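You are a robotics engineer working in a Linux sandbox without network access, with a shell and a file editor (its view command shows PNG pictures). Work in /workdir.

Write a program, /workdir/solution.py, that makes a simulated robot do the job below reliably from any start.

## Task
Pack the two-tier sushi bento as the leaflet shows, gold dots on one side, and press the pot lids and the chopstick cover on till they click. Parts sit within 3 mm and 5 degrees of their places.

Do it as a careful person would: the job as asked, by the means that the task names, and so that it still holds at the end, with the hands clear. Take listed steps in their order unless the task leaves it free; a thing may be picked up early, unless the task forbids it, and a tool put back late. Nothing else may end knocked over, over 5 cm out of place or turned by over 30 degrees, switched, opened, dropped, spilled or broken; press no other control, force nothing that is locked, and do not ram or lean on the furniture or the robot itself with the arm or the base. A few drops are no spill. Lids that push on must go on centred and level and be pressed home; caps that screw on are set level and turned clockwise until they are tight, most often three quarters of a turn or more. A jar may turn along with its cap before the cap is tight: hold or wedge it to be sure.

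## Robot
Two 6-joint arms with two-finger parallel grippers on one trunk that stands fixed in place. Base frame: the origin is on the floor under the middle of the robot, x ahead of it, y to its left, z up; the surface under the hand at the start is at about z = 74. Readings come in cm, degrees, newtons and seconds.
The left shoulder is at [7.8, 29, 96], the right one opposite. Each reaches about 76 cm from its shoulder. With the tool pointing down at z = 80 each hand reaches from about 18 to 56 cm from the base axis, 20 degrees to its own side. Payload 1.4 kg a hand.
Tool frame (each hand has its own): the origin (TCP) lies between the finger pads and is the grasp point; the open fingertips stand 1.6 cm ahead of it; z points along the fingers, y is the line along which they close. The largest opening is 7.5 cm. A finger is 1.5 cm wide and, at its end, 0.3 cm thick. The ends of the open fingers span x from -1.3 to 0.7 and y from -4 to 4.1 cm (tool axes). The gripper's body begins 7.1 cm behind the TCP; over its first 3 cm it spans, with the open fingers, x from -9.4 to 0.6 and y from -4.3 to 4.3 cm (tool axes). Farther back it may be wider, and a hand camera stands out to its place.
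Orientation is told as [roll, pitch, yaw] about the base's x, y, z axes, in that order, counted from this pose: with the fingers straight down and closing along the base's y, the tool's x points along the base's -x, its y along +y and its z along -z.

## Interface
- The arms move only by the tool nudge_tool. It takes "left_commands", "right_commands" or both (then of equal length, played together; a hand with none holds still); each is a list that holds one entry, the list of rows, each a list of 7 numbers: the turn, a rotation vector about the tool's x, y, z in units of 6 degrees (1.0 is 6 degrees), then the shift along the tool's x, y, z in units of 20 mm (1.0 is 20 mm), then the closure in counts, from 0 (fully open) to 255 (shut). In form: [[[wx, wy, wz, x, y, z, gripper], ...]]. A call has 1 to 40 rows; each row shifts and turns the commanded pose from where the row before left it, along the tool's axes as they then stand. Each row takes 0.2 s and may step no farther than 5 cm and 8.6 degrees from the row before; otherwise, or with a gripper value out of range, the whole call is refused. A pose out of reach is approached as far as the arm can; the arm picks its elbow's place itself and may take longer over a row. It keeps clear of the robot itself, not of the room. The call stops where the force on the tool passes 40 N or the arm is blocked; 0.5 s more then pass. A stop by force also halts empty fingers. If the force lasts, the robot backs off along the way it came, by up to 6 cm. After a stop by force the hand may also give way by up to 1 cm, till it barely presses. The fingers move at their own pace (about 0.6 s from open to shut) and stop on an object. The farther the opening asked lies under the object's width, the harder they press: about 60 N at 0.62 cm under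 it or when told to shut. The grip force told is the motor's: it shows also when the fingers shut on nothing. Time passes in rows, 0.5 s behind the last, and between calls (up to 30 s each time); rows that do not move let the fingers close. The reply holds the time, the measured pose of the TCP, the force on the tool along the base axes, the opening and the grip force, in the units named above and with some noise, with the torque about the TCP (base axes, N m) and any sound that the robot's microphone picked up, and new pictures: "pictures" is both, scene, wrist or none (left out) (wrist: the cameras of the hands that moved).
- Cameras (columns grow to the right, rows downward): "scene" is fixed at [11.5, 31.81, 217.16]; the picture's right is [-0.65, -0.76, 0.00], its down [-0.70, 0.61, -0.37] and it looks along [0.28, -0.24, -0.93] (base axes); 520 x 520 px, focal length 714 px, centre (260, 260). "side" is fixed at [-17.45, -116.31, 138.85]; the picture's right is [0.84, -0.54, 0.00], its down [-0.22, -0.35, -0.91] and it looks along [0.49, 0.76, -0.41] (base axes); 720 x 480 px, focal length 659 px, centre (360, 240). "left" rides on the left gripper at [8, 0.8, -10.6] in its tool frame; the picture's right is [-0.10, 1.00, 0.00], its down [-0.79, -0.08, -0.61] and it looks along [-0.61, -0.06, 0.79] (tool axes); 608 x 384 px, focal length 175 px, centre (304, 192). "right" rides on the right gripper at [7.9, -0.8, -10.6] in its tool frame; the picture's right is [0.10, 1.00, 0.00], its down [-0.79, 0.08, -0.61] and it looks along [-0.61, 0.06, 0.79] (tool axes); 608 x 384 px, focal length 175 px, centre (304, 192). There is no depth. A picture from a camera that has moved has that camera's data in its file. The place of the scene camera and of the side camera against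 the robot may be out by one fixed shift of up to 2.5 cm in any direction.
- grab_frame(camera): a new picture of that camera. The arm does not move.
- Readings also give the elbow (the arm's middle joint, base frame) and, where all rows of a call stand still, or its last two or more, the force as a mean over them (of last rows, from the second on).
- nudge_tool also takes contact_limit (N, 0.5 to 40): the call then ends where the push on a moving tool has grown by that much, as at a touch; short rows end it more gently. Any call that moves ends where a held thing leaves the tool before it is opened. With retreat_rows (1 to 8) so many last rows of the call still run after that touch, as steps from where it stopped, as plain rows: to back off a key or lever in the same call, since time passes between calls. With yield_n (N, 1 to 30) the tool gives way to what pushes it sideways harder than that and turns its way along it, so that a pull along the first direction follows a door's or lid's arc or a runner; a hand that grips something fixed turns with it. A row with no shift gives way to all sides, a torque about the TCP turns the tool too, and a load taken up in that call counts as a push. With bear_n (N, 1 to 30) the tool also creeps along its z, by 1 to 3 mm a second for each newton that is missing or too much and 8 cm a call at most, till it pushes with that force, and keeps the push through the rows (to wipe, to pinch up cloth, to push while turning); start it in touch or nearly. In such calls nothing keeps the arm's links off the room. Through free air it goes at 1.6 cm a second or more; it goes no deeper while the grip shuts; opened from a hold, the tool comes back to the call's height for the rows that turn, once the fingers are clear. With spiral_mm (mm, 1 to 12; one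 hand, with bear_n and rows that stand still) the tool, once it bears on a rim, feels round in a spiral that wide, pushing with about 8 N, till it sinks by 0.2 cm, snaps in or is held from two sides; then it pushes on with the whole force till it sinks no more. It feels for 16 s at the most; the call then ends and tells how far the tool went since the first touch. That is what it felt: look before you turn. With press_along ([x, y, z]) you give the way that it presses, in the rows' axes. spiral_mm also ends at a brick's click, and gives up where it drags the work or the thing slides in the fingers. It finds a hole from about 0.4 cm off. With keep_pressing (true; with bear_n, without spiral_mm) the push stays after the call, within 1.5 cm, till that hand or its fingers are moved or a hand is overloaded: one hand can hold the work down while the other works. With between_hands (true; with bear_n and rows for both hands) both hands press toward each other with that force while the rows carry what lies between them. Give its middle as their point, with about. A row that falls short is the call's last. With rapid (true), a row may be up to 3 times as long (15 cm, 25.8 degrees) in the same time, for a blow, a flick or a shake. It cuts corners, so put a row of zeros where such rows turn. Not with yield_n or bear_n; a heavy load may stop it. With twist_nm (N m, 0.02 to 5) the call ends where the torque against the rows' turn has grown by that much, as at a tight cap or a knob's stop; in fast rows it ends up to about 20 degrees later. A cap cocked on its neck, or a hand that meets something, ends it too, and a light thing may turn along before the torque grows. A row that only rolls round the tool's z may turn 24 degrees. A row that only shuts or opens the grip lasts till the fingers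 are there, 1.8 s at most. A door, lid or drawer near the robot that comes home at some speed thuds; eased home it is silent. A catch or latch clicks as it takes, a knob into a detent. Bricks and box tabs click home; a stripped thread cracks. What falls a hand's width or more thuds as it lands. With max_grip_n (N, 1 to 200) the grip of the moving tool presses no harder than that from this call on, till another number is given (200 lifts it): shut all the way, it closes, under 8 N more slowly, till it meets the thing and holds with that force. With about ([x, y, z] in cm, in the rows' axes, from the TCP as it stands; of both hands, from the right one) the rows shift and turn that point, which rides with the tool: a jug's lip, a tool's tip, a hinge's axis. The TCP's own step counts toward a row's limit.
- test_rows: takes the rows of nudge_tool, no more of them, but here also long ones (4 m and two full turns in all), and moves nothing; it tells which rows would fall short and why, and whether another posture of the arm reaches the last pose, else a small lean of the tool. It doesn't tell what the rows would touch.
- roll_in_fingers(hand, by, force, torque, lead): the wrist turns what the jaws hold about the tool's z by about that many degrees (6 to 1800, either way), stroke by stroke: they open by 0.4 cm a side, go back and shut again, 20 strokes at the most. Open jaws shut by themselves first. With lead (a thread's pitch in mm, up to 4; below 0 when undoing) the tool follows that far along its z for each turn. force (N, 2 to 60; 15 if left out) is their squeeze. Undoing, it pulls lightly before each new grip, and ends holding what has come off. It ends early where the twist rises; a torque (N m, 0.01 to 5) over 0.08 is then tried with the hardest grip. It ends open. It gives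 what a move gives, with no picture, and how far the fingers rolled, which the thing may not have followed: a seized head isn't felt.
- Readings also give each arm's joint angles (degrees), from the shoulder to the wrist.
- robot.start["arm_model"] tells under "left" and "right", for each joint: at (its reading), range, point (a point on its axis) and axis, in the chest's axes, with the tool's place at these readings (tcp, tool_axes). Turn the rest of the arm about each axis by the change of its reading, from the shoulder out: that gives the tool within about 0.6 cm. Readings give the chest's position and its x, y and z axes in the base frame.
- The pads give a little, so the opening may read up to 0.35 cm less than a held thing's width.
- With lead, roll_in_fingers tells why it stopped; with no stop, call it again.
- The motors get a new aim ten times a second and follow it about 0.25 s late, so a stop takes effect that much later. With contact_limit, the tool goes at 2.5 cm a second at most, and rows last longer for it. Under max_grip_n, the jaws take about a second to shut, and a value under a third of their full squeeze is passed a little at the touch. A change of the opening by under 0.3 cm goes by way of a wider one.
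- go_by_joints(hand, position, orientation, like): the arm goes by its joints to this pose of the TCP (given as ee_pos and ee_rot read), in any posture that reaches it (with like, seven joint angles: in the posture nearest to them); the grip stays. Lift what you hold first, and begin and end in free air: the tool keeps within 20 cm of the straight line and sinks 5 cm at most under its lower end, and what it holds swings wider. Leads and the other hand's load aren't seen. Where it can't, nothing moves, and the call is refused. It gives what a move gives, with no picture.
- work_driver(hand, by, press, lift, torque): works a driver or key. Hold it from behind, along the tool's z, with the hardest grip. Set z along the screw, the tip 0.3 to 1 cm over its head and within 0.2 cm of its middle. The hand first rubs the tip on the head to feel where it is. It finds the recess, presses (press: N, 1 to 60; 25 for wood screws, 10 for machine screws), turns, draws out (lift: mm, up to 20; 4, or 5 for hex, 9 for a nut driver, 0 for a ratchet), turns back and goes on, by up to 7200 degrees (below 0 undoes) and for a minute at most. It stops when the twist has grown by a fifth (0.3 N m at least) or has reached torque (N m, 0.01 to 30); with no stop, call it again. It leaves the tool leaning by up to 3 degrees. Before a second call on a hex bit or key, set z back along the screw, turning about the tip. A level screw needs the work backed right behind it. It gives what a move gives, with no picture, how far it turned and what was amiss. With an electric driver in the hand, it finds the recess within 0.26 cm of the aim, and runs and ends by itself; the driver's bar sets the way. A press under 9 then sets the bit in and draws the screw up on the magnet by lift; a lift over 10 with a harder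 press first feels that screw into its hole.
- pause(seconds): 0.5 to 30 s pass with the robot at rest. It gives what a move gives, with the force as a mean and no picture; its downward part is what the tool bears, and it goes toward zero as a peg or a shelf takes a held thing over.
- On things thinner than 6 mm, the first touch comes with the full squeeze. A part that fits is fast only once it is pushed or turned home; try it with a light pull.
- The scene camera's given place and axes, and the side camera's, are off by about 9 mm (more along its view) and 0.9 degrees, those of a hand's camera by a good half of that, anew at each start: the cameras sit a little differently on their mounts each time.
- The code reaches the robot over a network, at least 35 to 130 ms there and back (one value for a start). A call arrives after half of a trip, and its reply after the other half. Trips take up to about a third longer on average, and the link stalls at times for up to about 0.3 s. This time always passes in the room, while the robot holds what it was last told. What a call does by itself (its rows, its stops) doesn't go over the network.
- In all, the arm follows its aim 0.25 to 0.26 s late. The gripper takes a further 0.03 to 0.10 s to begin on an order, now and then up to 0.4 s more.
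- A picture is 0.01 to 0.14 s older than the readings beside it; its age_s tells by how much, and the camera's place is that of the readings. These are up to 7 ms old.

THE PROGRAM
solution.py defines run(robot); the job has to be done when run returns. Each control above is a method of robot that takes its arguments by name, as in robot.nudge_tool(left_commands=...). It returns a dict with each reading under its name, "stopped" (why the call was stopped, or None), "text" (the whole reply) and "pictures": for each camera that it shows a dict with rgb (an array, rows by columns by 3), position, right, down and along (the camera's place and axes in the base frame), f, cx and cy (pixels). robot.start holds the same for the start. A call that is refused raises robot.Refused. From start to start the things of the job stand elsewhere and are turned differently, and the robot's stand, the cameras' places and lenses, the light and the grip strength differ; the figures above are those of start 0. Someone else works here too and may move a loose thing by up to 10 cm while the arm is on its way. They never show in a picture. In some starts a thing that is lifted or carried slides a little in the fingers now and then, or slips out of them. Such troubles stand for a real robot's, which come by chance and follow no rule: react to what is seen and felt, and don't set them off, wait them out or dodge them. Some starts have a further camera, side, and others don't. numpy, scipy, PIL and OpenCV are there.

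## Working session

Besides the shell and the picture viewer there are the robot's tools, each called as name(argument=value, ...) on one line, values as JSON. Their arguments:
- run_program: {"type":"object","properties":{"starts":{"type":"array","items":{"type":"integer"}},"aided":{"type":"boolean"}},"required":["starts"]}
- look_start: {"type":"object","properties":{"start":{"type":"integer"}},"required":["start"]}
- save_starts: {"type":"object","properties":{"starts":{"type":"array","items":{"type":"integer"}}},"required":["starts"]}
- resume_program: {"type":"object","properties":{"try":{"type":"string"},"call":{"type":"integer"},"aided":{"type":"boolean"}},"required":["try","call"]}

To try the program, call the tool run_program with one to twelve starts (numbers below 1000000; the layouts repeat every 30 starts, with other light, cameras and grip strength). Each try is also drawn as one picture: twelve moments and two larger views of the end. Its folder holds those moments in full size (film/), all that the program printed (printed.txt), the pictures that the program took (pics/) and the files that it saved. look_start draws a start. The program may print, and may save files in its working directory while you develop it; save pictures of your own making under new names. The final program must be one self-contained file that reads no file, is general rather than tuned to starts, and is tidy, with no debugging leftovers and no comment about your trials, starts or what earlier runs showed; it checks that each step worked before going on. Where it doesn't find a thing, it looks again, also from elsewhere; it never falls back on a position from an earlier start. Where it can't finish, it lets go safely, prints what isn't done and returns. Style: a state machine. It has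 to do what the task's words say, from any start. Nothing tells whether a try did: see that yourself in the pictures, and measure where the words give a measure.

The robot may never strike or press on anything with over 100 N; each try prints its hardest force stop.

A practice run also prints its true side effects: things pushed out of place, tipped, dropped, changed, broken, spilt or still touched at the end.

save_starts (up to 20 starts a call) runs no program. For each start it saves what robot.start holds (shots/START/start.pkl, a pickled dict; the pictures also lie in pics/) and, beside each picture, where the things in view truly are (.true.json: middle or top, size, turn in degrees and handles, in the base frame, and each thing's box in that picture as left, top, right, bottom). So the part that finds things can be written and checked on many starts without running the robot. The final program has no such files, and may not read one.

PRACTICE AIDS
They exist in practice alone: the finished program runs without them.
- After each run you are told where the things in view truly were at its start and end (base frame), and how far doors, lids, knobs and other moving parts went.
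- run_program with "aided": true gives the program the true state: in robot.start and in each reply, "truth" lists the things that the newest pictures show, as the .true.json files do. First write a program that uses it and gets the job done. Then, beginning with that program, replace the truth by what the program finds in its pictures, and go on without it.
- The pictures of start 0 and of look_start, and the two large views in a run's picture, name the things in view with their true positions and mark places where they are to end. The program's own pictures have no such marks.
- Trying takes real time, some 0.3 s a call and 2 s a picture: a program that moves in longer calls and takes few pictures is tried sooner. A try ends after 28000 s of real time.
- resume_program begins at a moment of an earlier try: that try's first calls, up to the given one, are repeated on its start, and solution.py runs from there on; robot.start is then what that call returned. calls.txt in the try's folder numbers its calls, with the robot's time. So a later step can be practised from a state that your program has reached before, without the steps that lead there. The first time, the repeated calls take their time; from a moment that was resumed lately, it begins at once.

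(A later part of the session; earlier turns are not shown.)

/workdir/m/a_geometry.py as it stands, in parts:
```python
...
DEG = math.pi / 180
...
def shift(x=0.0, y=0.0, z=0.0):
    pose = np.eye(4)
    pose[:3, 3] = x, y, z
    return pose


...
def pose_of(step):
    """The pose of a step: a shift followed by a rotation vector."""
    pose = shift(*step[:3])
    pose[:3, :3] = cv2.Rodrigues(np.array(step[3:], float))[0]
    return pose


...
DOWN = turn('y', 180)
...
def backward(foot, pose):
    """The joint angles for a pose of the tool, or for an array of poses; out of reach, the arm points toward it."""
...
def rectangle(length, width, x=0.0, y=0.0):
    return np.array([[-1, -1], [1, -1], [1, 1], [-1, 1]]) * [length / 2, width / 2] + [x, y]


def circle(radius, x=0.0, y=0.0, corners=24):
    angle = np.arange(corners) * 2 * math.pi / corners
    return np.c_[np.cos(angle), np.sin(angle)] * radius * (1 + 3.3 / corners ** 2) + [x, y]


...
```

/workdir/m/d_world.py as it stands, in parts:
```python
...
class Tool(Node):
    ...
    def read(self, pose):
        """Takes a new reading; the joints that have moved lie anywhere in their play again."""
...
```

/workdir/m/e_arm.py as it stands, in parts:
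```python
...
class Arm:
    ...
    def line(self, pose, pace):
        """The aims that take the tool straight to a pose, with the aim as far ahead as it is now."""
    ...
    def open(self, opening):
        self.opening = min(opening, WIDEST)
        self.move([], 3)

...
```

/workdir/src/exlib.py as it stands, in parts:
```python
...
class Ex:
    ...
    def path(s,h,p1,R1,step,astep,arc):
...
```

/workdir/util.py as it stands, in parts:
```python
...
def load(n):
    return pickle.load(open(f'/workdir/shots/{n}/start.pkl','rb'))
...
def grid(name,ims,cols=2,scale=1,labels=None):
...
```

```bash
cd /workdir && cat lg.py ck.py sv.py; ls runs | tail -12; cat dev.py | head -150
```

```text
"""python3 lg.py RUN from to [all]: the log between two calls, without the matches of bystanders"""
import sys,re
run,a,b=sys.argv[1],int(sys.argv[2]),int(sys.argv[3])
f=(f'/tmp/rp/{run[1:]}' if run[0]=='r' else f'/workdir/runs/{run}')+'/log.txt'
for l in open(f):
    m=re.match(r' *(\d+) ',l)
    if m and a<=int(m[1])<=b:
        if not sys.argv[4:] and (' match ' in l or 'settle' in l): continue
        if ' 0 0.00 chi 0' in l: continue
        print(re.sub(r' +',' ',l.rstrip())[:170])
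import sys,glob,re,numpy as np,collections
"""per check: estimated offset (host frame) and true offset"""
S=collections.defaultdict(list)
for d in sorted(sum((glob.glob(f'runs/{p}*') for p in sys.argv[2:]),[])):
    L=open(d+'/log.txt').read().split('\n'); state=''; shove=''; arm=''
    for i,l in enumerate(L):
        m=re.search(r'STATE (\w+)',l)
        if m: state=m.group(1)
        if 'shove' in l: shove+=' '+l.split()[2]
        m=re.search(r' move .* (left|right) ',l)
        if m: shove=''; arm=m.group(1)[0]; g=l[l.index('['):]
        m=re.search(r'^ *(\d+) CHECK ([a-z ]+) \[(.*)\]',l)
        if m and re.search(sys.argv[1],m.group(2)):
            e=np.array(m.group(3).split(),float); flat=L[i+1] if 'flat' in L[i+1] else ''
            rel=re.search(r'rel \[(.*)\]',L[i+2]) if flat else None
            yaw=re.search(r'yaw (\S+)',L[i+2]) if rel else None
            print(d[-7:].split('t')[-1],m.group(1),state[:3],m.group(2)[:9],arm,'z%.2f l%.0f'%(e[2],np.hypot(*e[3:5])),re.sub(r'\s+',' ',flat[11:]),'err',re.sub(r'\s+',' ',rel.group(1)) if rel else '',yaw.group(1) if yaw else '','| shove',shove if state=='CHECK' else '')
import sys,cv2,numpy as np
from util import grid
run=sys.argv[1]; ims=[cv2.imread((f'/tmp/rp/{run[1:]}' if run[0]=='r' else f'/workdir/runs/{run}')+f'/s{int(n):03d}.jpg')[...,::-1] for n in sys.argv[2:]]
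grid("a",ims,1 if len(ims)<2 else 2 if len(ims)<7 else 3,1 if len(ims)<2 else .7 if len(ims)<7 else .5)
021_start17
021_start22
021_start3
021_start5
021_start8
022_start0
022_start10
022_start14
022_start19
022_start21
022_start23
022_start6


# ---- development only
import pickle, time, os
np.set_printoptions(suppress=True, linewidth=220, precision=2)
DEV = dict(n=0, calls=0, file=None, replies=[], t0=time.time(), snap=True, truth={})
def log(*a):
    if DEV['file'] is None: DEV['file'] = open('log.txt', 'w')
    print('%4d' % DEV['calls'], *a, file=DEV['file'], flush=True)
TNAME = {'black tier': 'black bento tier', 'red tier': 'red bento tier', 'divider': 'bento divider', 'lid': 'bento lid', 'chilli pot': 'chilli sauce pot', 'peanut pot': 'peanut sauce pot'}
def true_pose(p):
    c = [t for t in DEV['truth'] if t['name'] == TNAME.get(p.kind.name, p.kind.name)]
    if not c: return None
    m = place(p.world(), np.array([[0, 0, p.kind.height / 2]]))[0]
    t = min(c, key=lambda t: norm(np.array(t['centre']) - m))
    return t, m
def compare(space, wanted):
    if not DEV['truth']: return
    e = []
    for p in wanted:
        r = true_pose(p)
        if r: e.append((p, r[1] - r[0]['centre'], wrap(yaw_of(p.world()) - r[0]['yaw'], p.kind.period or 1e-6), lean_of(p.world()), r[0]['tilt']))
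    for p, d, y, l, t in e: log('    TRUTH', p, d, 'yaw %.1f lean %.1f/%d' % (y, l, t), *(['rel', d - e[1][1]] if len(e) > 1 and p is e[0][0] else []))
def snap(space, view, camera, wanted, results):
    DEV['n'] += 1
    log('  snap', DEV['n'], [str(p) for p in wanted], results)
    compare(space, wanted)
    if not DEV['snap']: return
    s = 2; model = space.model; view.pose = camera.world()
    im = cv2.resize((255 * (np.clip(view.rgb, 0, 255) / 255) ** .8).astype(np.uint8), None, fx=s, fy=s, interpolation=cv2.INTER_CUBIC)
    for p in model.parts:
        rel = inverse(view.pose) @ p.world()
        if view.focal < 400 and norm(rel[:3, 3]) > 45: continue
        for o in p.kind.outlines or [Outline(p.kind.blocks[0], ())]:
            P, A = outline_points(view, o, rel)
            if len(P) < 3: continue
            P = P[model.visible(p, view.pose[:3, 3], place(p.world(), P))]; X = place(rel, P)
            for u in np.clip((view.pixels(X[X[:, 2] > 2]) + .5) * s - .5, -9999, 9999): cv2.circle(im, (int(u[0] * 16), int(u[1] * 16)), 8, (0, 255, 255), -1, cv2.LINE_AA, 4)
    cv2.putText(im, '%d c%d %s %s' % (DEV['n'], DEV['calls'], [str(p) for p in wanted], results), (4, 24), 0, .8, (255, 255, 0), 2)
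    cv2.imwrite('s%03d.jpg' % DEV['n'], im[..., ::-1], [cv2.IMWRITE_JPEG_QUALITY, 82])
class Recorder:
    def __init__(s, robot): s.robot = robot; s.Refused = robot.Refused; s.start = robot.start; s.keep('start', {}, robot.start)
    def keep(s, name, args, o):
        o['call'] = DEV['calls']
        for p in (o.get('pictures') or {}).values(): p['call'] = DEV['calls']
        DEV['replies'].append((name, args, dict(o, pictures={c: dict(p, rgb=None) for c, p in (o.get('pictures') or {}).items()})))
        if o.get('truth'): DEV['truth'] = o['truth']['things'] if isinstance(o['truth'], dict) else o['truth']
        extra = [l for l in o['text'].split('\n') if l.split(':')[0] not in o and 'joints allow' not in l and 'pics/' not in l and 'picture' not in l[:30]] if name != 'start' else []
        odd = {k: v for k, v in o.items() if k not in s.start and k not in ('truth', 'taken', 'call', 'stops so far') and 'mean force' not in k and 'joints allow' not in k}
        if extra or o['stopped'] or odd: log('REPLY', o['stopped'], extra, odd)
    def __getattr__(s, name):
        def call(**args):
            DEV['calls'] += 1; o = getattr(s.robot, name)(**args); s.keep(name, args, o); return o
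        return call
import sys, types, traceback, io
ALL_KINDS = {k.name: k for k in [BLACK_TIER, RED_TIER, LID, COVER, DIVIDER, CHOPSTICK, LEAFLET, ROLL, BALL, CHILLI_POT, PEANUT_POT, POT_LID, *MAKI.values()]}
class Keeper(pickle.Pickler):
    def persistent_id(s, o):
        if isinstance(o, Kind): return 'K' + o.name
        if isinstance(o, Recorder): return 'R'
        if isinstance(o, type) and globals().get(o.__name__) is o and o.__module__ == Part.__module__: return 'C' + o.__name__
class Loader(pickle.Unpickler):
    def persistent_load(s, i): return ALL_KINDS[i[1:]] if i[0] == 'K' else DEV['robot'] if i == 'R' else globals()[i[1:]]
View.__getstate__ = lambda s: dict(s.__dict__, maps={})
Workspace.__getstate__ = lambda s: dict(s.__dict__, recent=[], scene=None)
Arm.__getstate__ = lambda s: dict(s.__dict__, reply=dict(s.reply, pictures=None))
def checkpoint(job, state):
    log('STATE', state.name, len(job.placed), job.part, 'real %.0f' % (time.time() - DEV['t0']))
    if state.name != 'SURVEY':
        with open('k%04d_%s.pkl' % (DEV['calls'], state.name), 'wb') as f: Keeper(f).dump((job, state.name, DEV['calls']))
    return hook(job, state) if 'hook' in globals() else state
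DEV['events'] = []; DEV['parts'] = []
def coded(o):
    if isinstance(o, Part): return ('P', [n for n in o.model.nodes if isinstance(n, Part)].index(o))
    if isinstance(o, Arm): return ('A', o.side)
    if isinstance(o, Kind): return ('K', o.name)
    if isinstance(o, (Hit, Grasp)): return (type(o).__name__, tuple(o))
    if isinstance(o, dict): return ('pic' if 'rgb' in o else 'reply', o['call'])
    if isinstance(o, (list, tuple)): return ('L', [coded(x) for x in o])
    return ('V', o)
def recorded(name):
    f = getattr(Workspace, name)
    def g(s, *a):
        if name != 'drop' or sys._getframe(1).f_code.co_name != 'let_go': DEV['events'].append((DEV['calls'], name, [coded(x) for x in a]))
        return f(s, *a)
    setattr(Workspace, name, g)
for name in ('observe', 'learn', 'add', 'register', 'lose', 'take_hold', 'let_go', 'drop'): recorded(name)
_run = run
def run(robot):
    DEV['robot'] = rec = Recorder(robot)
    try:
        if 'RESUME' in globals():
            job, name, DEV['calls'] = Loader(open(RESUME, 'rb')).load()
            job.space.scene = View(dict(rgb=np.zeros((520, 520, 3)), f=700, cx=260, cy=260), 1, np.eye(4))
            job.run(State[name])
        else: _run(rec)
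    except Exception:
        log(traceback.format_exc()); print('CRASH', traceback.format_exc()[-200:])
    finally:
        log('real time', time.time() - DEV['t0'], 'cpu', time.process_time())
        if DEV['snap'] is True: pickle.dump(DEV['replies'], open('replies.pkl', 'wb')); pickle.dump(DEV['events'], open('events.pkl', 'wb'))
```

```bash
cd /workdir && python3 ck.py "ball|roll" 022 | cut -c1-170; grep -n "STATE\|TROUBLE" runs/022_start10/log.txt | grep -n "ball" | head -40 | cut -c1-100
```

```text
10 1264 CHE rice pape r z-0.09 l3  [ 0.01 -0.16] 0.16 0.7 err 0.06 0.09 0.01 -0.3 | shove  0.03
10 1332 CHE rice ball r z-0.16 l1  [ 0.14 -0.37] 0.39 0.8 err  0.24 -0.04 -0.01 0.2 | shove  0.22 0.20 0.08
10 1395 CHE rice ball r z0.19 l2  [ 0.1 -1.01] 1.01 1.1 err  0.1 -0.01 0.02 -0.2 | shove  0.19 0.16 0.07
10 1455 CHE rice ball r z0.14 l2  [ 0.11 -1.01] 1.01 1.8 err -0. -0.01 0.01 -1.0 | shove  0.14 0.11 0.06
10 1522 CHE rice ball r z-0.29 l1  [ 0.07 -0.74] 0.74 1.5 err  0.17 -0.07 -0.02 -0.6 | shove  0.14 0.07
10 1587 CHE rice ball r z0.11 l2  [-0.04 -0.09] 0.10 0.6 err  0.01 -0.06 0.01 -0.5 | shove  0.22 0.12 0.25
10 1589 INS rice ball r z0.02 l1  [-0.05 -0.08] 0.10 0.7 err  0.02 -0.06 0.01 -0.7 | shove 
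10 1591 INS rice pape r z0.05 l0  [-0.02 -0.15] 0.15 0.2 err -0.04 0.03 0.07 -0.1 | shove 
14 1239 CHE rice pape r z-0.11 l1  [ 0.07 -0.22] 0.23 0.6 err  0. -0. 0.01 -0.2 | shove  0.50 0.50 0.10
14 1293 CHE rice pape r z-0.14 l1  [ 0.03 -0.11] 0.11 0.4 err 0.02 0.04 0.01 -0.4 | shove  0.03
14 1344 CHE rice ball r z-0.14 l2  [ 0.16 -0.29] 0.33 1.8 err  0.19 -0.09 -0.01 -0.6 | shove  0.04
14 1402 CHE rice ball r z-0.26 l1  [ 0.16 -0.75] 0.76 0.6 err  0.22 -0.02 -0.03 -1.4 | shove  0.20 0.07
14 1447 CHE rice ball r z0.11 l2  [ 0.05 -0.03] 0.06 1.0 err  0.13 -0.07 0.01 -0.8 | shove  0.03
14 1449 INS rice ball r z0.01 l1  [ 0.07 -0.01] 0.07 1.1 err  0.15 -0.08 0.01 -0.8 | shove 
14 1451 INS rice pape r z0.07 l0  [ 0.03 -0.1 ] 0.11 0.5 err 0.13 0.04 0.08 -0.4 | shove 
6 1483 CHE rice pape r z-0.14 l1  [ 0.19 -0.07] 0.21 1.3 err  0.02 0.07 -0.  -0.6 | shove  0.08
6 1552 CHE rice pape r z-0.21 l1  [-0. -0.1] 0.10 0.0 err  0.07 0.06 -0.01 -0.3 | shove  0.14 0.41 0.11
6 1643 CHE rice ball r z0.13 l2  [ 0.09 -0.07] 0.11 0.6 err  0.09 -0.01 0.01 -0.5 | shove  0.03
6 1645 INS rice ball r z0.02 l1  [ 0.09 -0.06] 0.11 0.7 err  0.1 -0.01 0.01 -0.8 | shove 
6 1647 INS rice pape r z-0.01 l0  [-0.03 -0.1 ] 0.11 0.1 err -0.03 0.09 0.01 -0.3 | shove 
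198:3939:1264 STATE LOCATE 20 rice ball real 1324
199:3949:1266 STATE PLAN 20 rice ball real 1326
200:3951:1266 STATE APPROACH 20 rice ball real 1326
201:3978:1275 STATE GRASP 20 rice ball real 1333
202:3998:1282 STATE CARRY 20 rice ball real 1339
203:4001:1284 STATE SET_DOWN 20 rice ball real 1343
204:4183:1326 STATE RELEASE 20 rice ball real 1385
205:4184:1330 STATE CHECK 20 rice ball real 1389
206:4208:1332 STATE CHOOSE 20 rice ball real 1392
207:4209:1332 STATE LOCATE 20 rice ball real 1392
208:4228:1334 STATE PLAN 20 rice ball real 1394
209:4230:1334 STATE APPROACH 20 rice ball real 1394
210:4285:1347 STATE GRASP 20 rice ball real 1404
211:4336:1355 STATE CARRY 20 rice ball real 1412
212:4339:1357 STATE SET_DOWN 20 rice ball real 1417
213:4511:1389 STATE RELEASE 20 rice ball real 1451
214:4512:1393 STATE CHECK 20 rice ball real 1455
215:4539:1395 STATE CHOOSE 20 rice ball real 1458
216:4540:1395 STATE LOCATE 20 rice ball real 1458
217:4559:1397 STATE PLAN 20 rice ball real 1461
218:4561:1397 STATE APPROACH 20 rice ball real 1461
219:4616:1410 STATE GRASP 20 rice ball real 1470
220:4667:1416 STATE CARRY 20 rice ball real 1477
221:4670:1418 STATE SET_DOWN 20 rice ball real 1480
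222:4840:1449 STATE RELEASE 20 rice ball real 1512
223:4841:1453 STATE CHECK 20 rice ball real 1516
224:4868:1455 STATE CHOOSE 20 rice ball real 1520
225:4869:1455 STATE LOCATE 20 rice ball real 1520
226:4888:1457 STATE PLAN 20 rice ball real 1522
227:4890:1457 STATE APPROACH 20 rice ball real 1522
228:4946:1471 STATE GRASP 20 rice ball real 1532
229:5001:1481 STATE CARRY 20 rice ball real 1541
230:5004:1483 STATE SET_DOWN 20 rice ball real 1543
231:5152:1516 STATE RELEASE 20 rice ball real 1576
232:5153:1520 STATE CHECK 20 rice ball real 1580
233:5177:1522 STATE CHOOSE 20 rice ball real 1583
234:5178:1522 STATE LOCATE 20 rice ball real 1583
235:5197:1524 STATE PLAN 20 rice ball real 1585
236:5199:1524 STATE APPROACH 20 rice ball real 1585
237:5252:1535 STATE GRASP 20 rice ball real 1594
```

```bash
cd /workdir && python3 lg.py 022_start10 1332 1395 | grep -v "TRUTH red\|descend" | cut -c1-150
```

```text
1332 snap 267 ['red tier', 'rice ball'] [True, True]
1332 TRUTH rice ball [ 0.47 -0.11 -0.14] yaw 0.3 lean 1.1/0
1332 CHECK rice ball [ 0.11 -0.33 -0.16 -0.81 0.47 -0.61]
1332 flat [ 0.14 -0.37] 0.39 0.8
1332 TRUTH rice ball [ 0.42 -0.12 0.01] yaw 0.2 lean 0.4/0 rel [ 0.24 -0.04 -0.01]
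1332 STATE CHOOSE 20 rice ball real 1392
1332 STATE LOCATE 20 rice ball real 1392
1332 route 0.3 0 0
1333 swing right 9 [ 9.07 26.84 84.13 56.56 -1.47 -1.24] lead [0.18 0.32 0.99]
1334 snap 268 ['rice ball'] [True]
1334 TRUTH rice ball [ 0.37 -0.13 0.01] yaw -0.0 lean 0.6/0
1334 STATE PLAN 20 rice ball real 1394
1334 move rice ball right 0.5 red tier [ 0.05 -0. 2.4 7.81 -0. 178.9 ]
1334 STATE APPROACH 20 rice ball real 1394
1334 route 0.3 0 2
1335 swing right 19 [13.37 25.79 88.46 63.75 3.8 74.23] lead [0.11 0.35 0.49]
1336 ends 0 0.1 0.91 1.92 1.44/2.07
1336 ends 0 0.0 0.85 2.03 1.44/1.86
1336 snap 269 ['rice ball'] [True]
1336 TRUTH rice ball [ 0.29 -0.15 0.04] yaw 0.2 lean 0.7/0
1342 ends 0 -0.2 1.17 1.72 1.26/1.85
1342 ends 0 0.0 0.90 2.12 1.48/1.75
1342 snap 270 ['rice ball'] [True]
1342 TRUTH rice ball [ 0.28 -0.12 0.04] yaw 0.4 lean 0.9/0
1347 STATE GRASP 20 rice ball real 1404
1348 ends 0 -0.3 0.83 1.56 1.10/1.21
1348 ends 0 -0.1 0.76 1.56 1.23/1.67
1348 snap 271 ['rice ball'] [True]
1348 TRUTH rice ball [ 0.3 -0.11 0.04] yaw 0.5 lean 1.1/0
1352 width 4.81 4.8 5.8 [-0.03 0.01 0.02 -0.17 0.02 -0.07]
1355 ends 0 0.0 1.09 1.67 1.29/1.77
1355 ends 0 0.0 0.93 2.03 1.50/1.75
1355 snap 272 ['rice ball'] [True]
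1355 TRUTH rice ball [ 0.31 -0.12 0.04] yaw 0.2 lean 1.7/0
1355 in hand [ 0.05 -0.08 -0.04 -0.25 -0.38 0.39]
1355 STATE CARRY 20 rice ball real 1412
1356 route 0.3 0 0
1357 swing right 9 [13.73 25.53 87.28 65.36 3.86 75.37] lead [0.32 0.29 0.85]
1357 STATE SET_DOWN 20 rice ball real 1417
1358 ends 0 0.2 1.00 2.03 1.51/2.15
1358 ends 0 0.0 0.77 2.00 1.35/1.89
1358 snap 273 ['rice ball', 'red tier'] [True, True]
1358 TRUTH rice ball [ 0.29 -0.14 0.07] yaw -0.2 lean 2.4/3 rel [ 0.1 -0.03 0.06]
1358 align 0.35: 0.58 4.66 2.4
1365 ends 0 -0.1 1.14 1.82 1.37/1.73
1365 ends 0 -0.1 0.95 2.16 1.48/1.77
1365 snap 274 ['rice ball', 'red tier'] [True, True]
1365 TRUTH rice ball [ 0.28 -0.18 0.1 ] yaw 0.0 lean 0.2/1 rel [ 0.09 -0.08 0.08]
1365 align 0.35: 0.03 2.28 0.2
1373 ends 0 -0.2 0.84 1.56 1.08/1.30
1373 ends 0 -0.1 0.82 1.68 1.30/1.68
1373 snap 275 ['rice ball', 'red tier'] [True, True]
1373 TRUTH rice ball [ 0.31 -0.11 0.1 ] yaw -0.2 lean 0.3/2 rel [ 0.12 -0.01 0.08]
1373 align 0.35: 0.03 0.38 0.3
1381 ends 0 0.0 0.86 1.67 1.22/1.69
1381 snap 276 ['rice ball', 'red tier'] [True, True]
1381 TRUTH rice ball [ 0.28 -0.14 0.08] yaw -0.7 lean 0.9/0 rel [ 0.1 -0.06 0.06]
1381 seated? [ 0.04 0.2 0.06 0.02 0.74 -0.53]
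1381 shove 0.19 0.6
1387 ends 0 -0.1 0.87 1.67 1.31/1.71
1387 snap 277 ['rice ball', 'red tier'] [True, True]
1387 TRUTH rice ball [ 0.31 -0.12 0.04] yaw -0.0 lean 0.4/0 rel [ 0.15 -0.03 0.02]
1387 shove 0.16 0.5
1389 ends 0 0.0 0.81 1.71 1.21/1.71
1389 snap 278 ['rice ball', 'red tier'] [True, True]
1389 TRUTH rice ball [ 0.33 -0.13 0.02] yaw -0.3 lean 0.2/0 rel [ 0.16 -0.04 0. ]
1389 shove 0.07 0.2
1389 STATE RELEASE 20 rice ball real 1451
1393 STATE CHECK 20 rice ball real 1455
1393 route 0.3 0 2
1394 swing right 19 [ 9. 26.67 83.63 56.12 -1.08 -1.17] lead [0.11 0.28 0.67]
1395 snap 279 ['red tier', 'rice ball'] [True, True]
1395 TRUTH rice ball [ 0.18 -0.12 0.21] yaw 0.0 lean 2.5/0
1395 CHECK rice ball [ 0.05 -1.1 0.19 -0.44 2.3 -0.82]
1395 flat [ 0.1 -1.01] 1.01 1.1
1395 TRUTH rice ball [ 0.26 -0.12 0.04] yaw -0.2 lean 0.5/0 rel [ 0.1 -0.01 0.02]
1395 STATE CHOOSE 20 rice ball real 1458
1395 STATE LOCATE 20 rice ball real 1458
1395 route 0.3 0 0
```

```bash
cd /workdir && cat > rr.py <<'EOF'
"""python3 rr.py RUN from to [name]: raw readings, and a thing's truth"""
import sys,pickle,numpy as np
np.set_printoptions(suppress=True,precision=2,linewidth=200)
R=pickle.load(open(f'runs/{sys.argv[1]}/replies.pkl','rb'))
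for n,a,o in R[int(sys.argv[2]):int(sys.argv[3])+1]:
    side='left' if 'left_commands' in a else 'right'
    rows=np.array(a.get(side+'_commands',[[[0]*7]])[0])
    t=o.get('truth'); t=(t['things'] if isinstance(t,dict) else t) or []
    tt=[(np.array(x['centre']),x['yaw'],x['tilt']) for x in t if sys.argv[4:] and sys.argv[4] in x['name']]
    print(o['call'],side[0],len(rows),'d',rows[:,3:6].sum(0)*2,'g%.0f'%rows[-1,6],np.array(o[side+'_ee_pos']),np.array(o[side+'_ee_rot']),np.array(o[side+'_force']),o[side+'_width'],*tt[:1])
EOF
python3 rr.py 022_start10 1380 1395 "rice ball"; python3 lg.py 022_start10 1381 1393 all | grep settle
```

```text
1380 r 3 d [-0.04 -0.02 -0.35] g255 [ 42.45 -24.08  80.88] [-3.4 -5.5 89.3] [0.7 0.4 5. ] 4.81 (array([ 42.6, -24.4,  79.9]), -90.0, 0)
1381 r 1 d [-0.  0.  0.] g255 [ 42.45 -24.08  80.88] [-3.4 -5.5 89.3] [-0.6 -0.3  6.1] 4.81 (array([ 42.6, -24.4,  79.9]), -90.0, 0)
1382 r 2 d [-0.02  0.2  -0.05] g255 [ 42.45 -24.03  80.92] [-3.7 -5.3 89.5] [1.3 1.  4.9] 4.81 (array([ 42.6, -24.4,  79.9]), -90.0, 0)
1383 r 2 d [ 0.04  0.2  -0.04] g255 [ 42.43 -24.03  80.91] [-3.8 -5.2 89.9] [0.5 0.9 5.2] 4.81 (array([ 42.6, -24.4,  79.9]), -90.0, 0)
1384 r 2 d [ 0.04  0.17 -0.06] g255 [ 42.38 -24.11  80.94] [-3.8 -5.3 90.1] [2.4 1.  5. ] 4.81 (array([ 42.5, -24.4,  79.9]), -90.0, 0)
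1385 r 2 d [-0.03  0.12 -0.03] g255 [ 42.32 -24.05  80.92] [-3.8 -5.3 90.2] [ 0.1 -0.2  3. ] 4.81 (array([ 42.5, -24.4,  79.9]), -90.0, 0)
1386 r 2 d [ 0.02  0.05 -0.06] g255 [ 42.26 -24.12  80.92] [-3.7 -5.3 90. ] [0.3 0.4 3.9] 4.81 (array([ 42.5, -24.4,  79.9]), -90.0, 0)
1387 r 1 d [0. 0. 0.] g255 [ 42.26 -24.12  80.92] [-3.7 -5.3 90. ] [0.9 0.5 4.3] 4.81 (array([ 42.5, -24.4,  79.9]), -90.0, 0)
1388 r 2 d [-0.04  0.14 -0.03] g255 [ 42.15 -24.07  80.92] [-3.1 -5.2 89.8] [0.4 0.3 2.1] 4.81 (array([ 42.4, -24.4,  79.9]), -90.0, 0)
1389 r 1 d [0. 0. 0.] g255 [ 42.15 -24.07  80.92] [-3.1 -5.2 89.8] [-0.5 -0.6  2.6] 4.81 (array([ 42.4, -24.4,  79.9]), -90.0, 0)
1390 r 3 d [0. 0. 0.] g64 [ 41.61 -24.21  80.52] [-1.7 -4.8 89.7] [0.5 0.9 1.7] 5.63 (array([ 42.2, -24.4,  79.9]), -90.0, 0)
1391 r 5 d [-0.23 -0.06 -1.97] g64 [ 40.88 -24.4   81.65] [ 0.3 -4.3 89.5] [ 0.  -0.2 -0.2] 5.63 (array([ 41.3, -24.5,  79.9]), -92.0, 0)
1392 r 4 d [-0.27 -0.81 -0.84] g64 [ 41.69 -24.07  82.62] [-1.7 -5.1 89.5] [-0.5 -0.3  0.4] 5.63 (array([ 41.4, -24.5,  79.9]), -91.0, 0)
1393 r 6 d [-0.37 -0.21 -2.95] g64 [ 41.89 -24.12  85.59] [-1.8 -5.2 89.4] [-1.4 -0.4 -0.7] 5.63 (array([ 41.4, -24.5,  79.9]), -91.0, 0)
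1394 r 18 d [-1.15 -0.7  -0.17] g0 [ 44.43 -24.14  86.45] [ -0.8 -13.6   7.8] [0.5 0.2 0.3] 7.5 (array([ 41.4, -24.5,  79.9]), -91.0, 0)
1395 r 1 d [0. 0. 0.] g0 [ 44.43 -24.14  86.45] [ -0.8 -13.6   7.8] [ 0.7 -0.1  0.3] 7.5 (array([ 41.4, -24.5,  79.9]), -91.0, 0)
1381 settle [ 0.03 -0.19 0.04 0.03 -0.18 0.59] [-0.27 0.41 -0.38]
1382 settle [-0.04 -0.19 0.03 0.29 -0.01 0.37] [-0.47 0.37 -0.38]
1383 settle [-0.04 -0.17 0.06 0.34 0.06 -0.07] [-0.64 0.33 -0.34]
1384 settle [ 0.03 -0.11 0.04 0.31 -0.07 -0.28] [-0.77 0.36 -0.33]
1385 settle [-0.03 -0.05 0.06 0.3 -0.07 -0.39] [-0.82 0.33 -0.27]
1386 settle [ 0.04 0.01 0.06 0.21 -0.07 -0.2 ] [-0.82 0.37 -0.22]
1387 settle [ 0.04 -0.14 0.03 0.46 -0.02 -0.17] [-0.82 0.37 -0.22]
1388 settle [-0.01 0.03 0.05 -0.24 0.09 -0. ] [-0.85 0.35 -0.19]
```

```bash
cd /workdir && sed -n 95,150p m/a_geometry.py && cat rp.py | head -60
```

```text
    return np.linalg.norm(vectors, axis=-1)


def spread(along, up, lean, yaw):
    """Standard deviations of a pose: sideways, upward, in lean and in yaw."""
    return np.array([along, along, up, lean * DEG, lean * DEG, yaw * DEG])


# ----------------------------------------------------------------------------------- kinematics

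DOWN = turn('y', 180)
SHOULDER_OUT, SHOULDER_HEIGHT = 2.0, 96.0
UPPER_ARM, FOREARM, WRIST = 26.4, 25.224, 7.39
HAND = np.array([4.4, 0.0, 16.64])
JOINT_LOW, JOINT_HIGH = np.array([-110, -60, 9, -72, -86, -117]), np.array([110, 116, 150, 100.5, 86, 117])
JOINT_SPARE = np.array([0, 2, 4, 2, 5, 5])
JOINT_STIFFNESS = np.array([140, 140, 140, 25, 17, 17])  # N cm for each degree


def forward(foot, q):
    """The tool's pose at joint angles q, and the step that a turn of each joint gives."""
    links = [(shift(*foot, SHOULDER_HEIGHT), 'z', q[0]), (shift(SHOULDER_OUT), 'y', q[1]),
             (shift(z=UPPER_ARM), 'y', q[2]), (shift(z=FOREARM), 'y', q[3]),
             (shift(z=WRIST) @ DOWN, 'x', q[4]), (np.eye(4), 'z', q[5])]
    pose, twists = np.eye(4), []
    for link, axis, angle in links:
        pose = pose @ link @ turn(axis, angle)
        direction = pose[:3, 'xyz'.index(axis)]
        twists.append(np.r_[np.cross(pose[:3, 3], direction), direction])
    return pose @ DOWN @ shift(*HAND), np.array(twists).T


def backward(foot, pose):
    """The joint angles for a pose of the tool, or for an array of poses; out of reach, the arm points toward it."""
    wrist = pose[..., :3, 3] - pose[..., :3, :3] @ HAND
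    dx, dy = wrist[..., 0] - foot[0], wrist[..., 1] - foot[1]
    azimuth = np.degrees(np.arctan2(dy, dx))
    local = turn('z', -azimuth) @ pose
    tilt = np.degrees(np.arctan2(local[..., 0, 2], -local[..., 2, 2]))
    side = np.degrees(np.arcsin(np.clip(local[..., 1, 2], -1, 1)))
    rest = turn('x', -side) @ turn('y', tilt) @ local @ DOWN
    spin = np.degrees(np.arctan2(rest[..., 1, 0], rest[..., 0, 0]))
    out = np.hypot(dx, dy) - SHOULDER_OUT - WRIST * np.sin(tilt * DEG)
    up = wrist[..., 2] - SHOULDER_HEIGHT + WRIST * np.cos(tilt * DEG)
    bend = (out ** 2 + up ** 2 - UPPER_ARM ** 2 - FOREARM ** 2) / (2 * UPPER_ARM * FOREARM)
    elbow = np.arccos(np.clip(bend, -1, math.cos(JOINT_LOW[2] * DEG)))
    shoulder = np.arctan2(out, up) - np.arctan2(FOREARM * np.sin(elbow), UPPER_ARM + FOREARM * np.cos(elbow))
    return np.stack([azimuth, shoulder / DEG, elbow / DEG, 180 - tilt - (shoulder + elbow) / DEG, side, spin], -1)


def within_range(q):
    return np.clip(q, JOINT_LOW + JOINT_SPARE * [0, 0.5, 0, 0.5, 0.5, 0.5], JOINT_HIGH - JOINT_SPARE / 2)


def strain(q):
    """How awkward joint angles are: infinite near their limits."""
"""replay: python3 rp.py RUN [upto]"""
import glob,sys,os,pickle,numpy as np
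from PIL import Image
src=''.join(open(f).read() for f in sorted(glob.glob('/workdir/m/*.py')))+'\n'+open('/workdir/dev.py').read()
exec(compile(src,'all','exec'))
def recording(run):
    d='/workdir/runs/'+run; L=pickle.load(open(d+'/replies.pkl','rb')); E=pickle.load(open(d+'/events.pkl','rb'))
    R={}; files={c:sorted(glob.glob(f'{d}/pics/*_{c}.png'),key=lambda f:int(os.path.basename(f).split('_')[0])) for c in('scene','left','right','side')}
    for n,a,o in L:
        R[o['call']]=o
        for c,p in o['pictures'].items(): p['file']=files[c].pop(0)
    return R,E
def loaded(p):
    return dict(p,rgb=np.array(Image.open(p['file']))[...,:3])
def replay(run,upto=99999,snaps=False,each=None):
    R,E=recording(run); out='/tmp/rp/'+run; os.makedirs(out,exist_ok=True); os.chdir(out)
    for f in glob.glob('s*.jpg'): os.remove(f)
    DEV.update(n=0,calls=0,file=open('log.txt','w'),snap=snaps,truth={})
    class Rb: start=dict(R[0],pictures={c:loaded(p) for c,p in R[0]['pictures'].items()})
    Arm.open=Arm.rise=Workspace.lift=lambda *a:None
    sp=Workspace(Rb); now=0; arms={a.side:a for a in sp.arms}
    def dec(t):
        k,v=t
        if k=='P': return [n for n in sp.model.nodes if isinstance(n,Part)][v]
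        if k=='A': return arms[v]
        if k=='K': return ALL_KINDS[v]
        if k=='L': return [dec(x) for x in v]
        if k=='pic': return loaded(next(iter(R[v]['pictures'].values())))
        if k=='reply': return R[v]
        if k=='V': return v
        return globals()[k](*v)
    A={o['call']:a for n,a,o in pickle.load(open(f'/workdir/runs/{run}/replies.pkl','rb'))}
    for call,name,args in E:
        if call>upto: break
        while now<call:
            now+=1; o=R[now]
            for s in arms:
                if s+'_commands' in A[now]: arms[s].take(o)
            if o.get('truth'): DEV['truth']=o['truth']['things'] if isinstance(o['truth'],dict) else o['truth']
            if 'scene' in o['pictures']: sp.scene=View(loaded(o['pictures']['scene']),sp.overhead_gain,sp.overhead.world())
        DEV['calls']=call; a=[dec(x) for x in args]
        if each: each(sp,call,name,a,'before')
        try: r=getattr(sp,name)(*a)
        except Trouble as t: log('TROUBLE',t); r=None
        if each: each(sp,call,name,a,r)
    os.chdir('/workdir'); return sp
if __name__=='__main__': replay(sys.argv[1],int(sys.argv[2]) if sys.argv[2:] else 99999,1)
```

```bash
cd /workdir && cat > jm.py <<'EOF'
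"""joint leads from recorded runs"""
import glob,pickle,numpy as np,sys
src=open('m/a_geometry.py').read(); exec(src)
np.set_printoptions(suppress=True,precision=2,linewidth=200)
def rd(o,side):
    p=shift(*o[side+'_ee_pos']); p[:3,:3]=Rotation.from_euler('xyz',o[side+'_ee_rot'],degrees=True).as_matrix(); return p@DOWN
def data(run):
    R=pickle.load(open(f'runs/{run}/replies.pkl','rb')); out={'left':[],'right':[]}
    aim={s:rd(R[0][2],s) for s in out}; prev={s:backward((6,30 if s=='left' else -30),aim[s]) for s in out}
    for n,a,o in R[1:]:
        for s in out:
            if s+'_commands' not in a: continue
            foot=(6,30 if s=='left' else -30); qa0=backward(foot,aim[s]); path=[qa0]
            for r in a[s+'_commands'][0]:
                aim[s]=aim[s]@pose_of(np.r_[np.array(r[3:6])*2,np.array(r[:3])*6*DEG]); path.append(backward(foot,aim[s]))
            q=backward(foot,rd(o,s)); stop=o['stopped'] or any('out of reach' in k for k in o)
            if stop: aim[s]=rd(o,s)
            out[s].append(dict(call=o['call'],q=q,qa=backward(foot,aim[s]),path=np.array(path),q0=prev[s],stop=bool(stop),w=o[s+'_width'],g=a[s+'_commands'][0][-1][6],F=o[s+'_force'],n=len(path)-1)); prev[s]=q
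    return out
if __name__=='__main__':
    import matplotlib; matplotlib.use('Agg'); import matplotlib.pyplot as plt
    fig,ax=plt.subplots(6,4,figsize=(18,13))
    for c,(run,s) in enumerate([('022_start10','right'),('022_start14','right'),('022_start6','right'),('022_start23','left')]):
        D=[d for d in data(run)[s] if not d['stop']]
        q=np.array([d['q'] for d in D]); L=np.array([d['qa']-d['q'] for d in D]); dq=np.array([d['q']-d['q0'] for d in D]); held=np.array([d['g']>250 for d in D])
        a=np.radians(np.cumsum(q[:,1:4],1))
        X=[q[:,0],np.sin(a[:,0])+.6*np.sin(a[:,1]),np.sin(a[:,1])+.3*np.sin(a[:,2]),np.sin(a[:,2]),q[:,4],q[:,5]]
        for j in range(6):
            for m,col in ((dq[:,j]>.15,'r'),(dq[:,j]<-.15,'b')):
                ax[j,c].plot(X[j][m&~held],L[m&~held,j],col+'.',ms=3); ax[j,c].plot(X[j][m&held],L[m&held,j],col+'+',ms=3,alpha=.4)
            ax[j,c].set_ylim(-2.5,2.5); ax[j,c].grid()
    plt.tight_layout(); plt.savefig('v/a.png',dpi=80)
EOF
OMP_NUM_THREADS=1 python3 jm.py
```

```text
Traceback (most recent call last):
  File "/workdir/jm.py", line 21, in <module>
    import matplotlib; matplotlib.use('Agg'); import matplotlib.pyplot as plt
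    ^^^^^^^^^^^^^^^^^
ModuleNotFoundError: No module named 'matplotlib'
```

View /workdir/v/a.png

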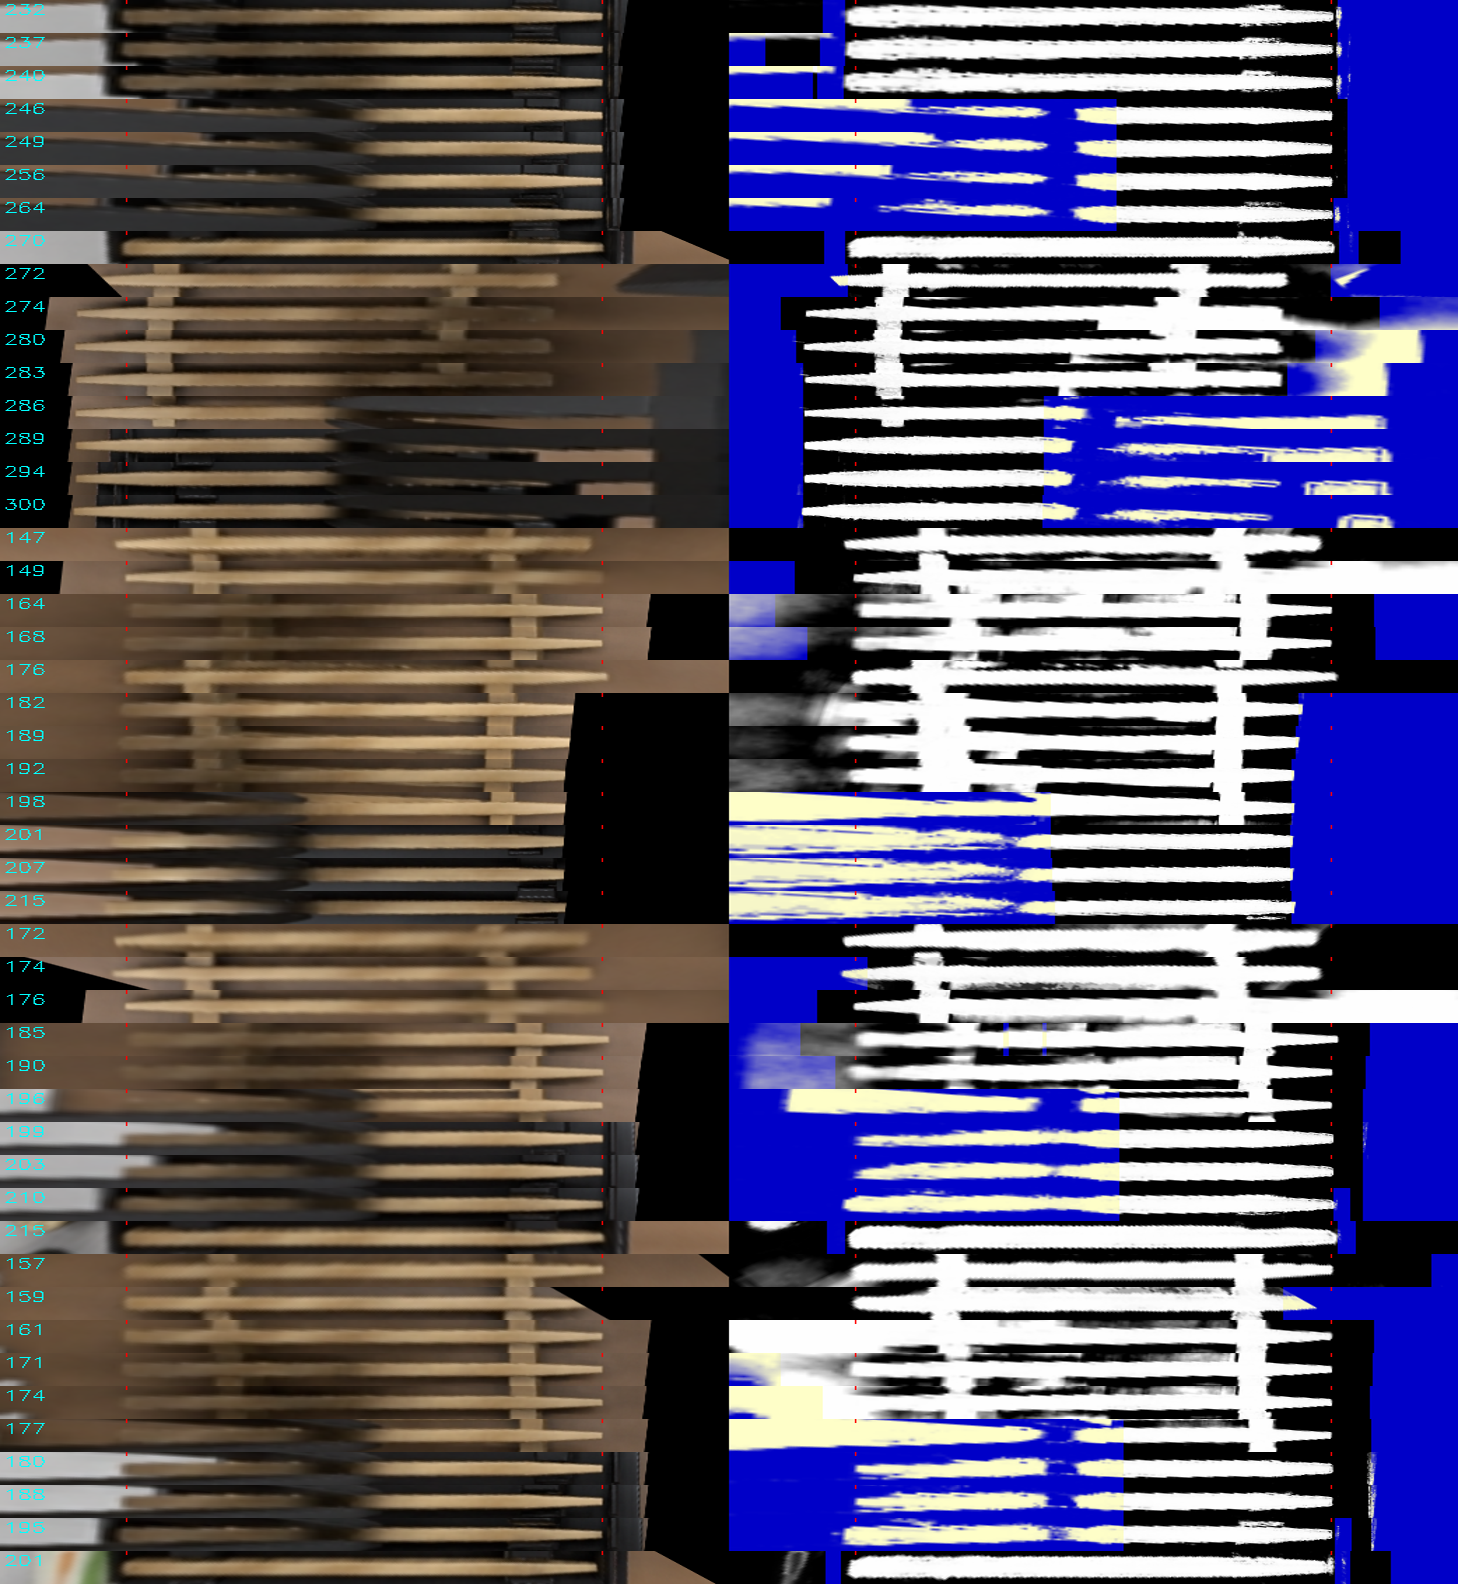

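```bash
cd /workdir && python3 - <<'EOF'
s=open('jm.py').read()
i=s.index("if __name__")
s=s[:i]+'''def panel(pts,lo=-2.5,hi=2.5,W=330,H=170):
    im=np.full((H,W,3),255,np.uint8); xs=np.concatenate([p[0] for p in pts]); a,b=np.percentile(xs,[1,99])
    for v in np.arange(np.ceil(lo*2)/2,hi,.5): cv2.line(im,(0,int(H*(hi-v)/(hi-lo))),(W,int(H*(hi-v)/(hi-lo))),(0,0,0) if v==0 else (215,215,215))
    for x,y,c in pts:
        for u,v in zip(x,y): cv2.circle(im,(int((u-a)/(b-a)*(W-1)),int(H*(hi-np.clip(v,lo,hi))/(hi-lo))),1,c,-1)
    cv2.putText(im,'%.1f..%.1f'%(a,b),(2,12),0,.4,(0,0,0)); cv2.rectangle(im,(0,0),(W-1,H-1),(0,0,0)); return im
if __name__=='__main__':
    cols=[]
    for c,(run,s) in enumerate([('022_start10','right'),('022_start14','right'),('022_start6','right'),('022_start23','left')]):
        D=[d for d in data(run)[s] if not d['stop']]
        q=np.array([d['q'] for d in D]); L=np.array([d['qa']-d['q'] for d in D]); dq=np.array([d['q']-d['q0'] for d in D]); held=np.array([d['g']>250 for d in D])
        a=np.radians(np.cumsum(q[:,1:4],1))
        X=[q[:,0],np.sin(a[:,0])+.6*np.sin(a[:,1]),np.sin(a[:,1])+.3*np.sin(a[:,2]),np.sin(a[:,2]),q[:,4],q[:,5]]
        cols.append(np.vstack([panel([(X[j][m&h],L[m&h,j],col) for m,h,col in (((dq[:,j]>.15),held,(150,150,255)),((dq[:,j]<-.15),held,(255,190,120)),((dq[:,j]>.15),~held,(0,0,200)),((dq[:,j]<-.15),~held,(200,0,0)))],-2,2) for j in range(6)]))
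    cv2.imwrite('v/a.png',np.hstack(cols))
'''
open('jm.py','w').write(s)
EOF
OMP_NUM_THREADS=1 python3 jm.py
```

```text
(no output)
```

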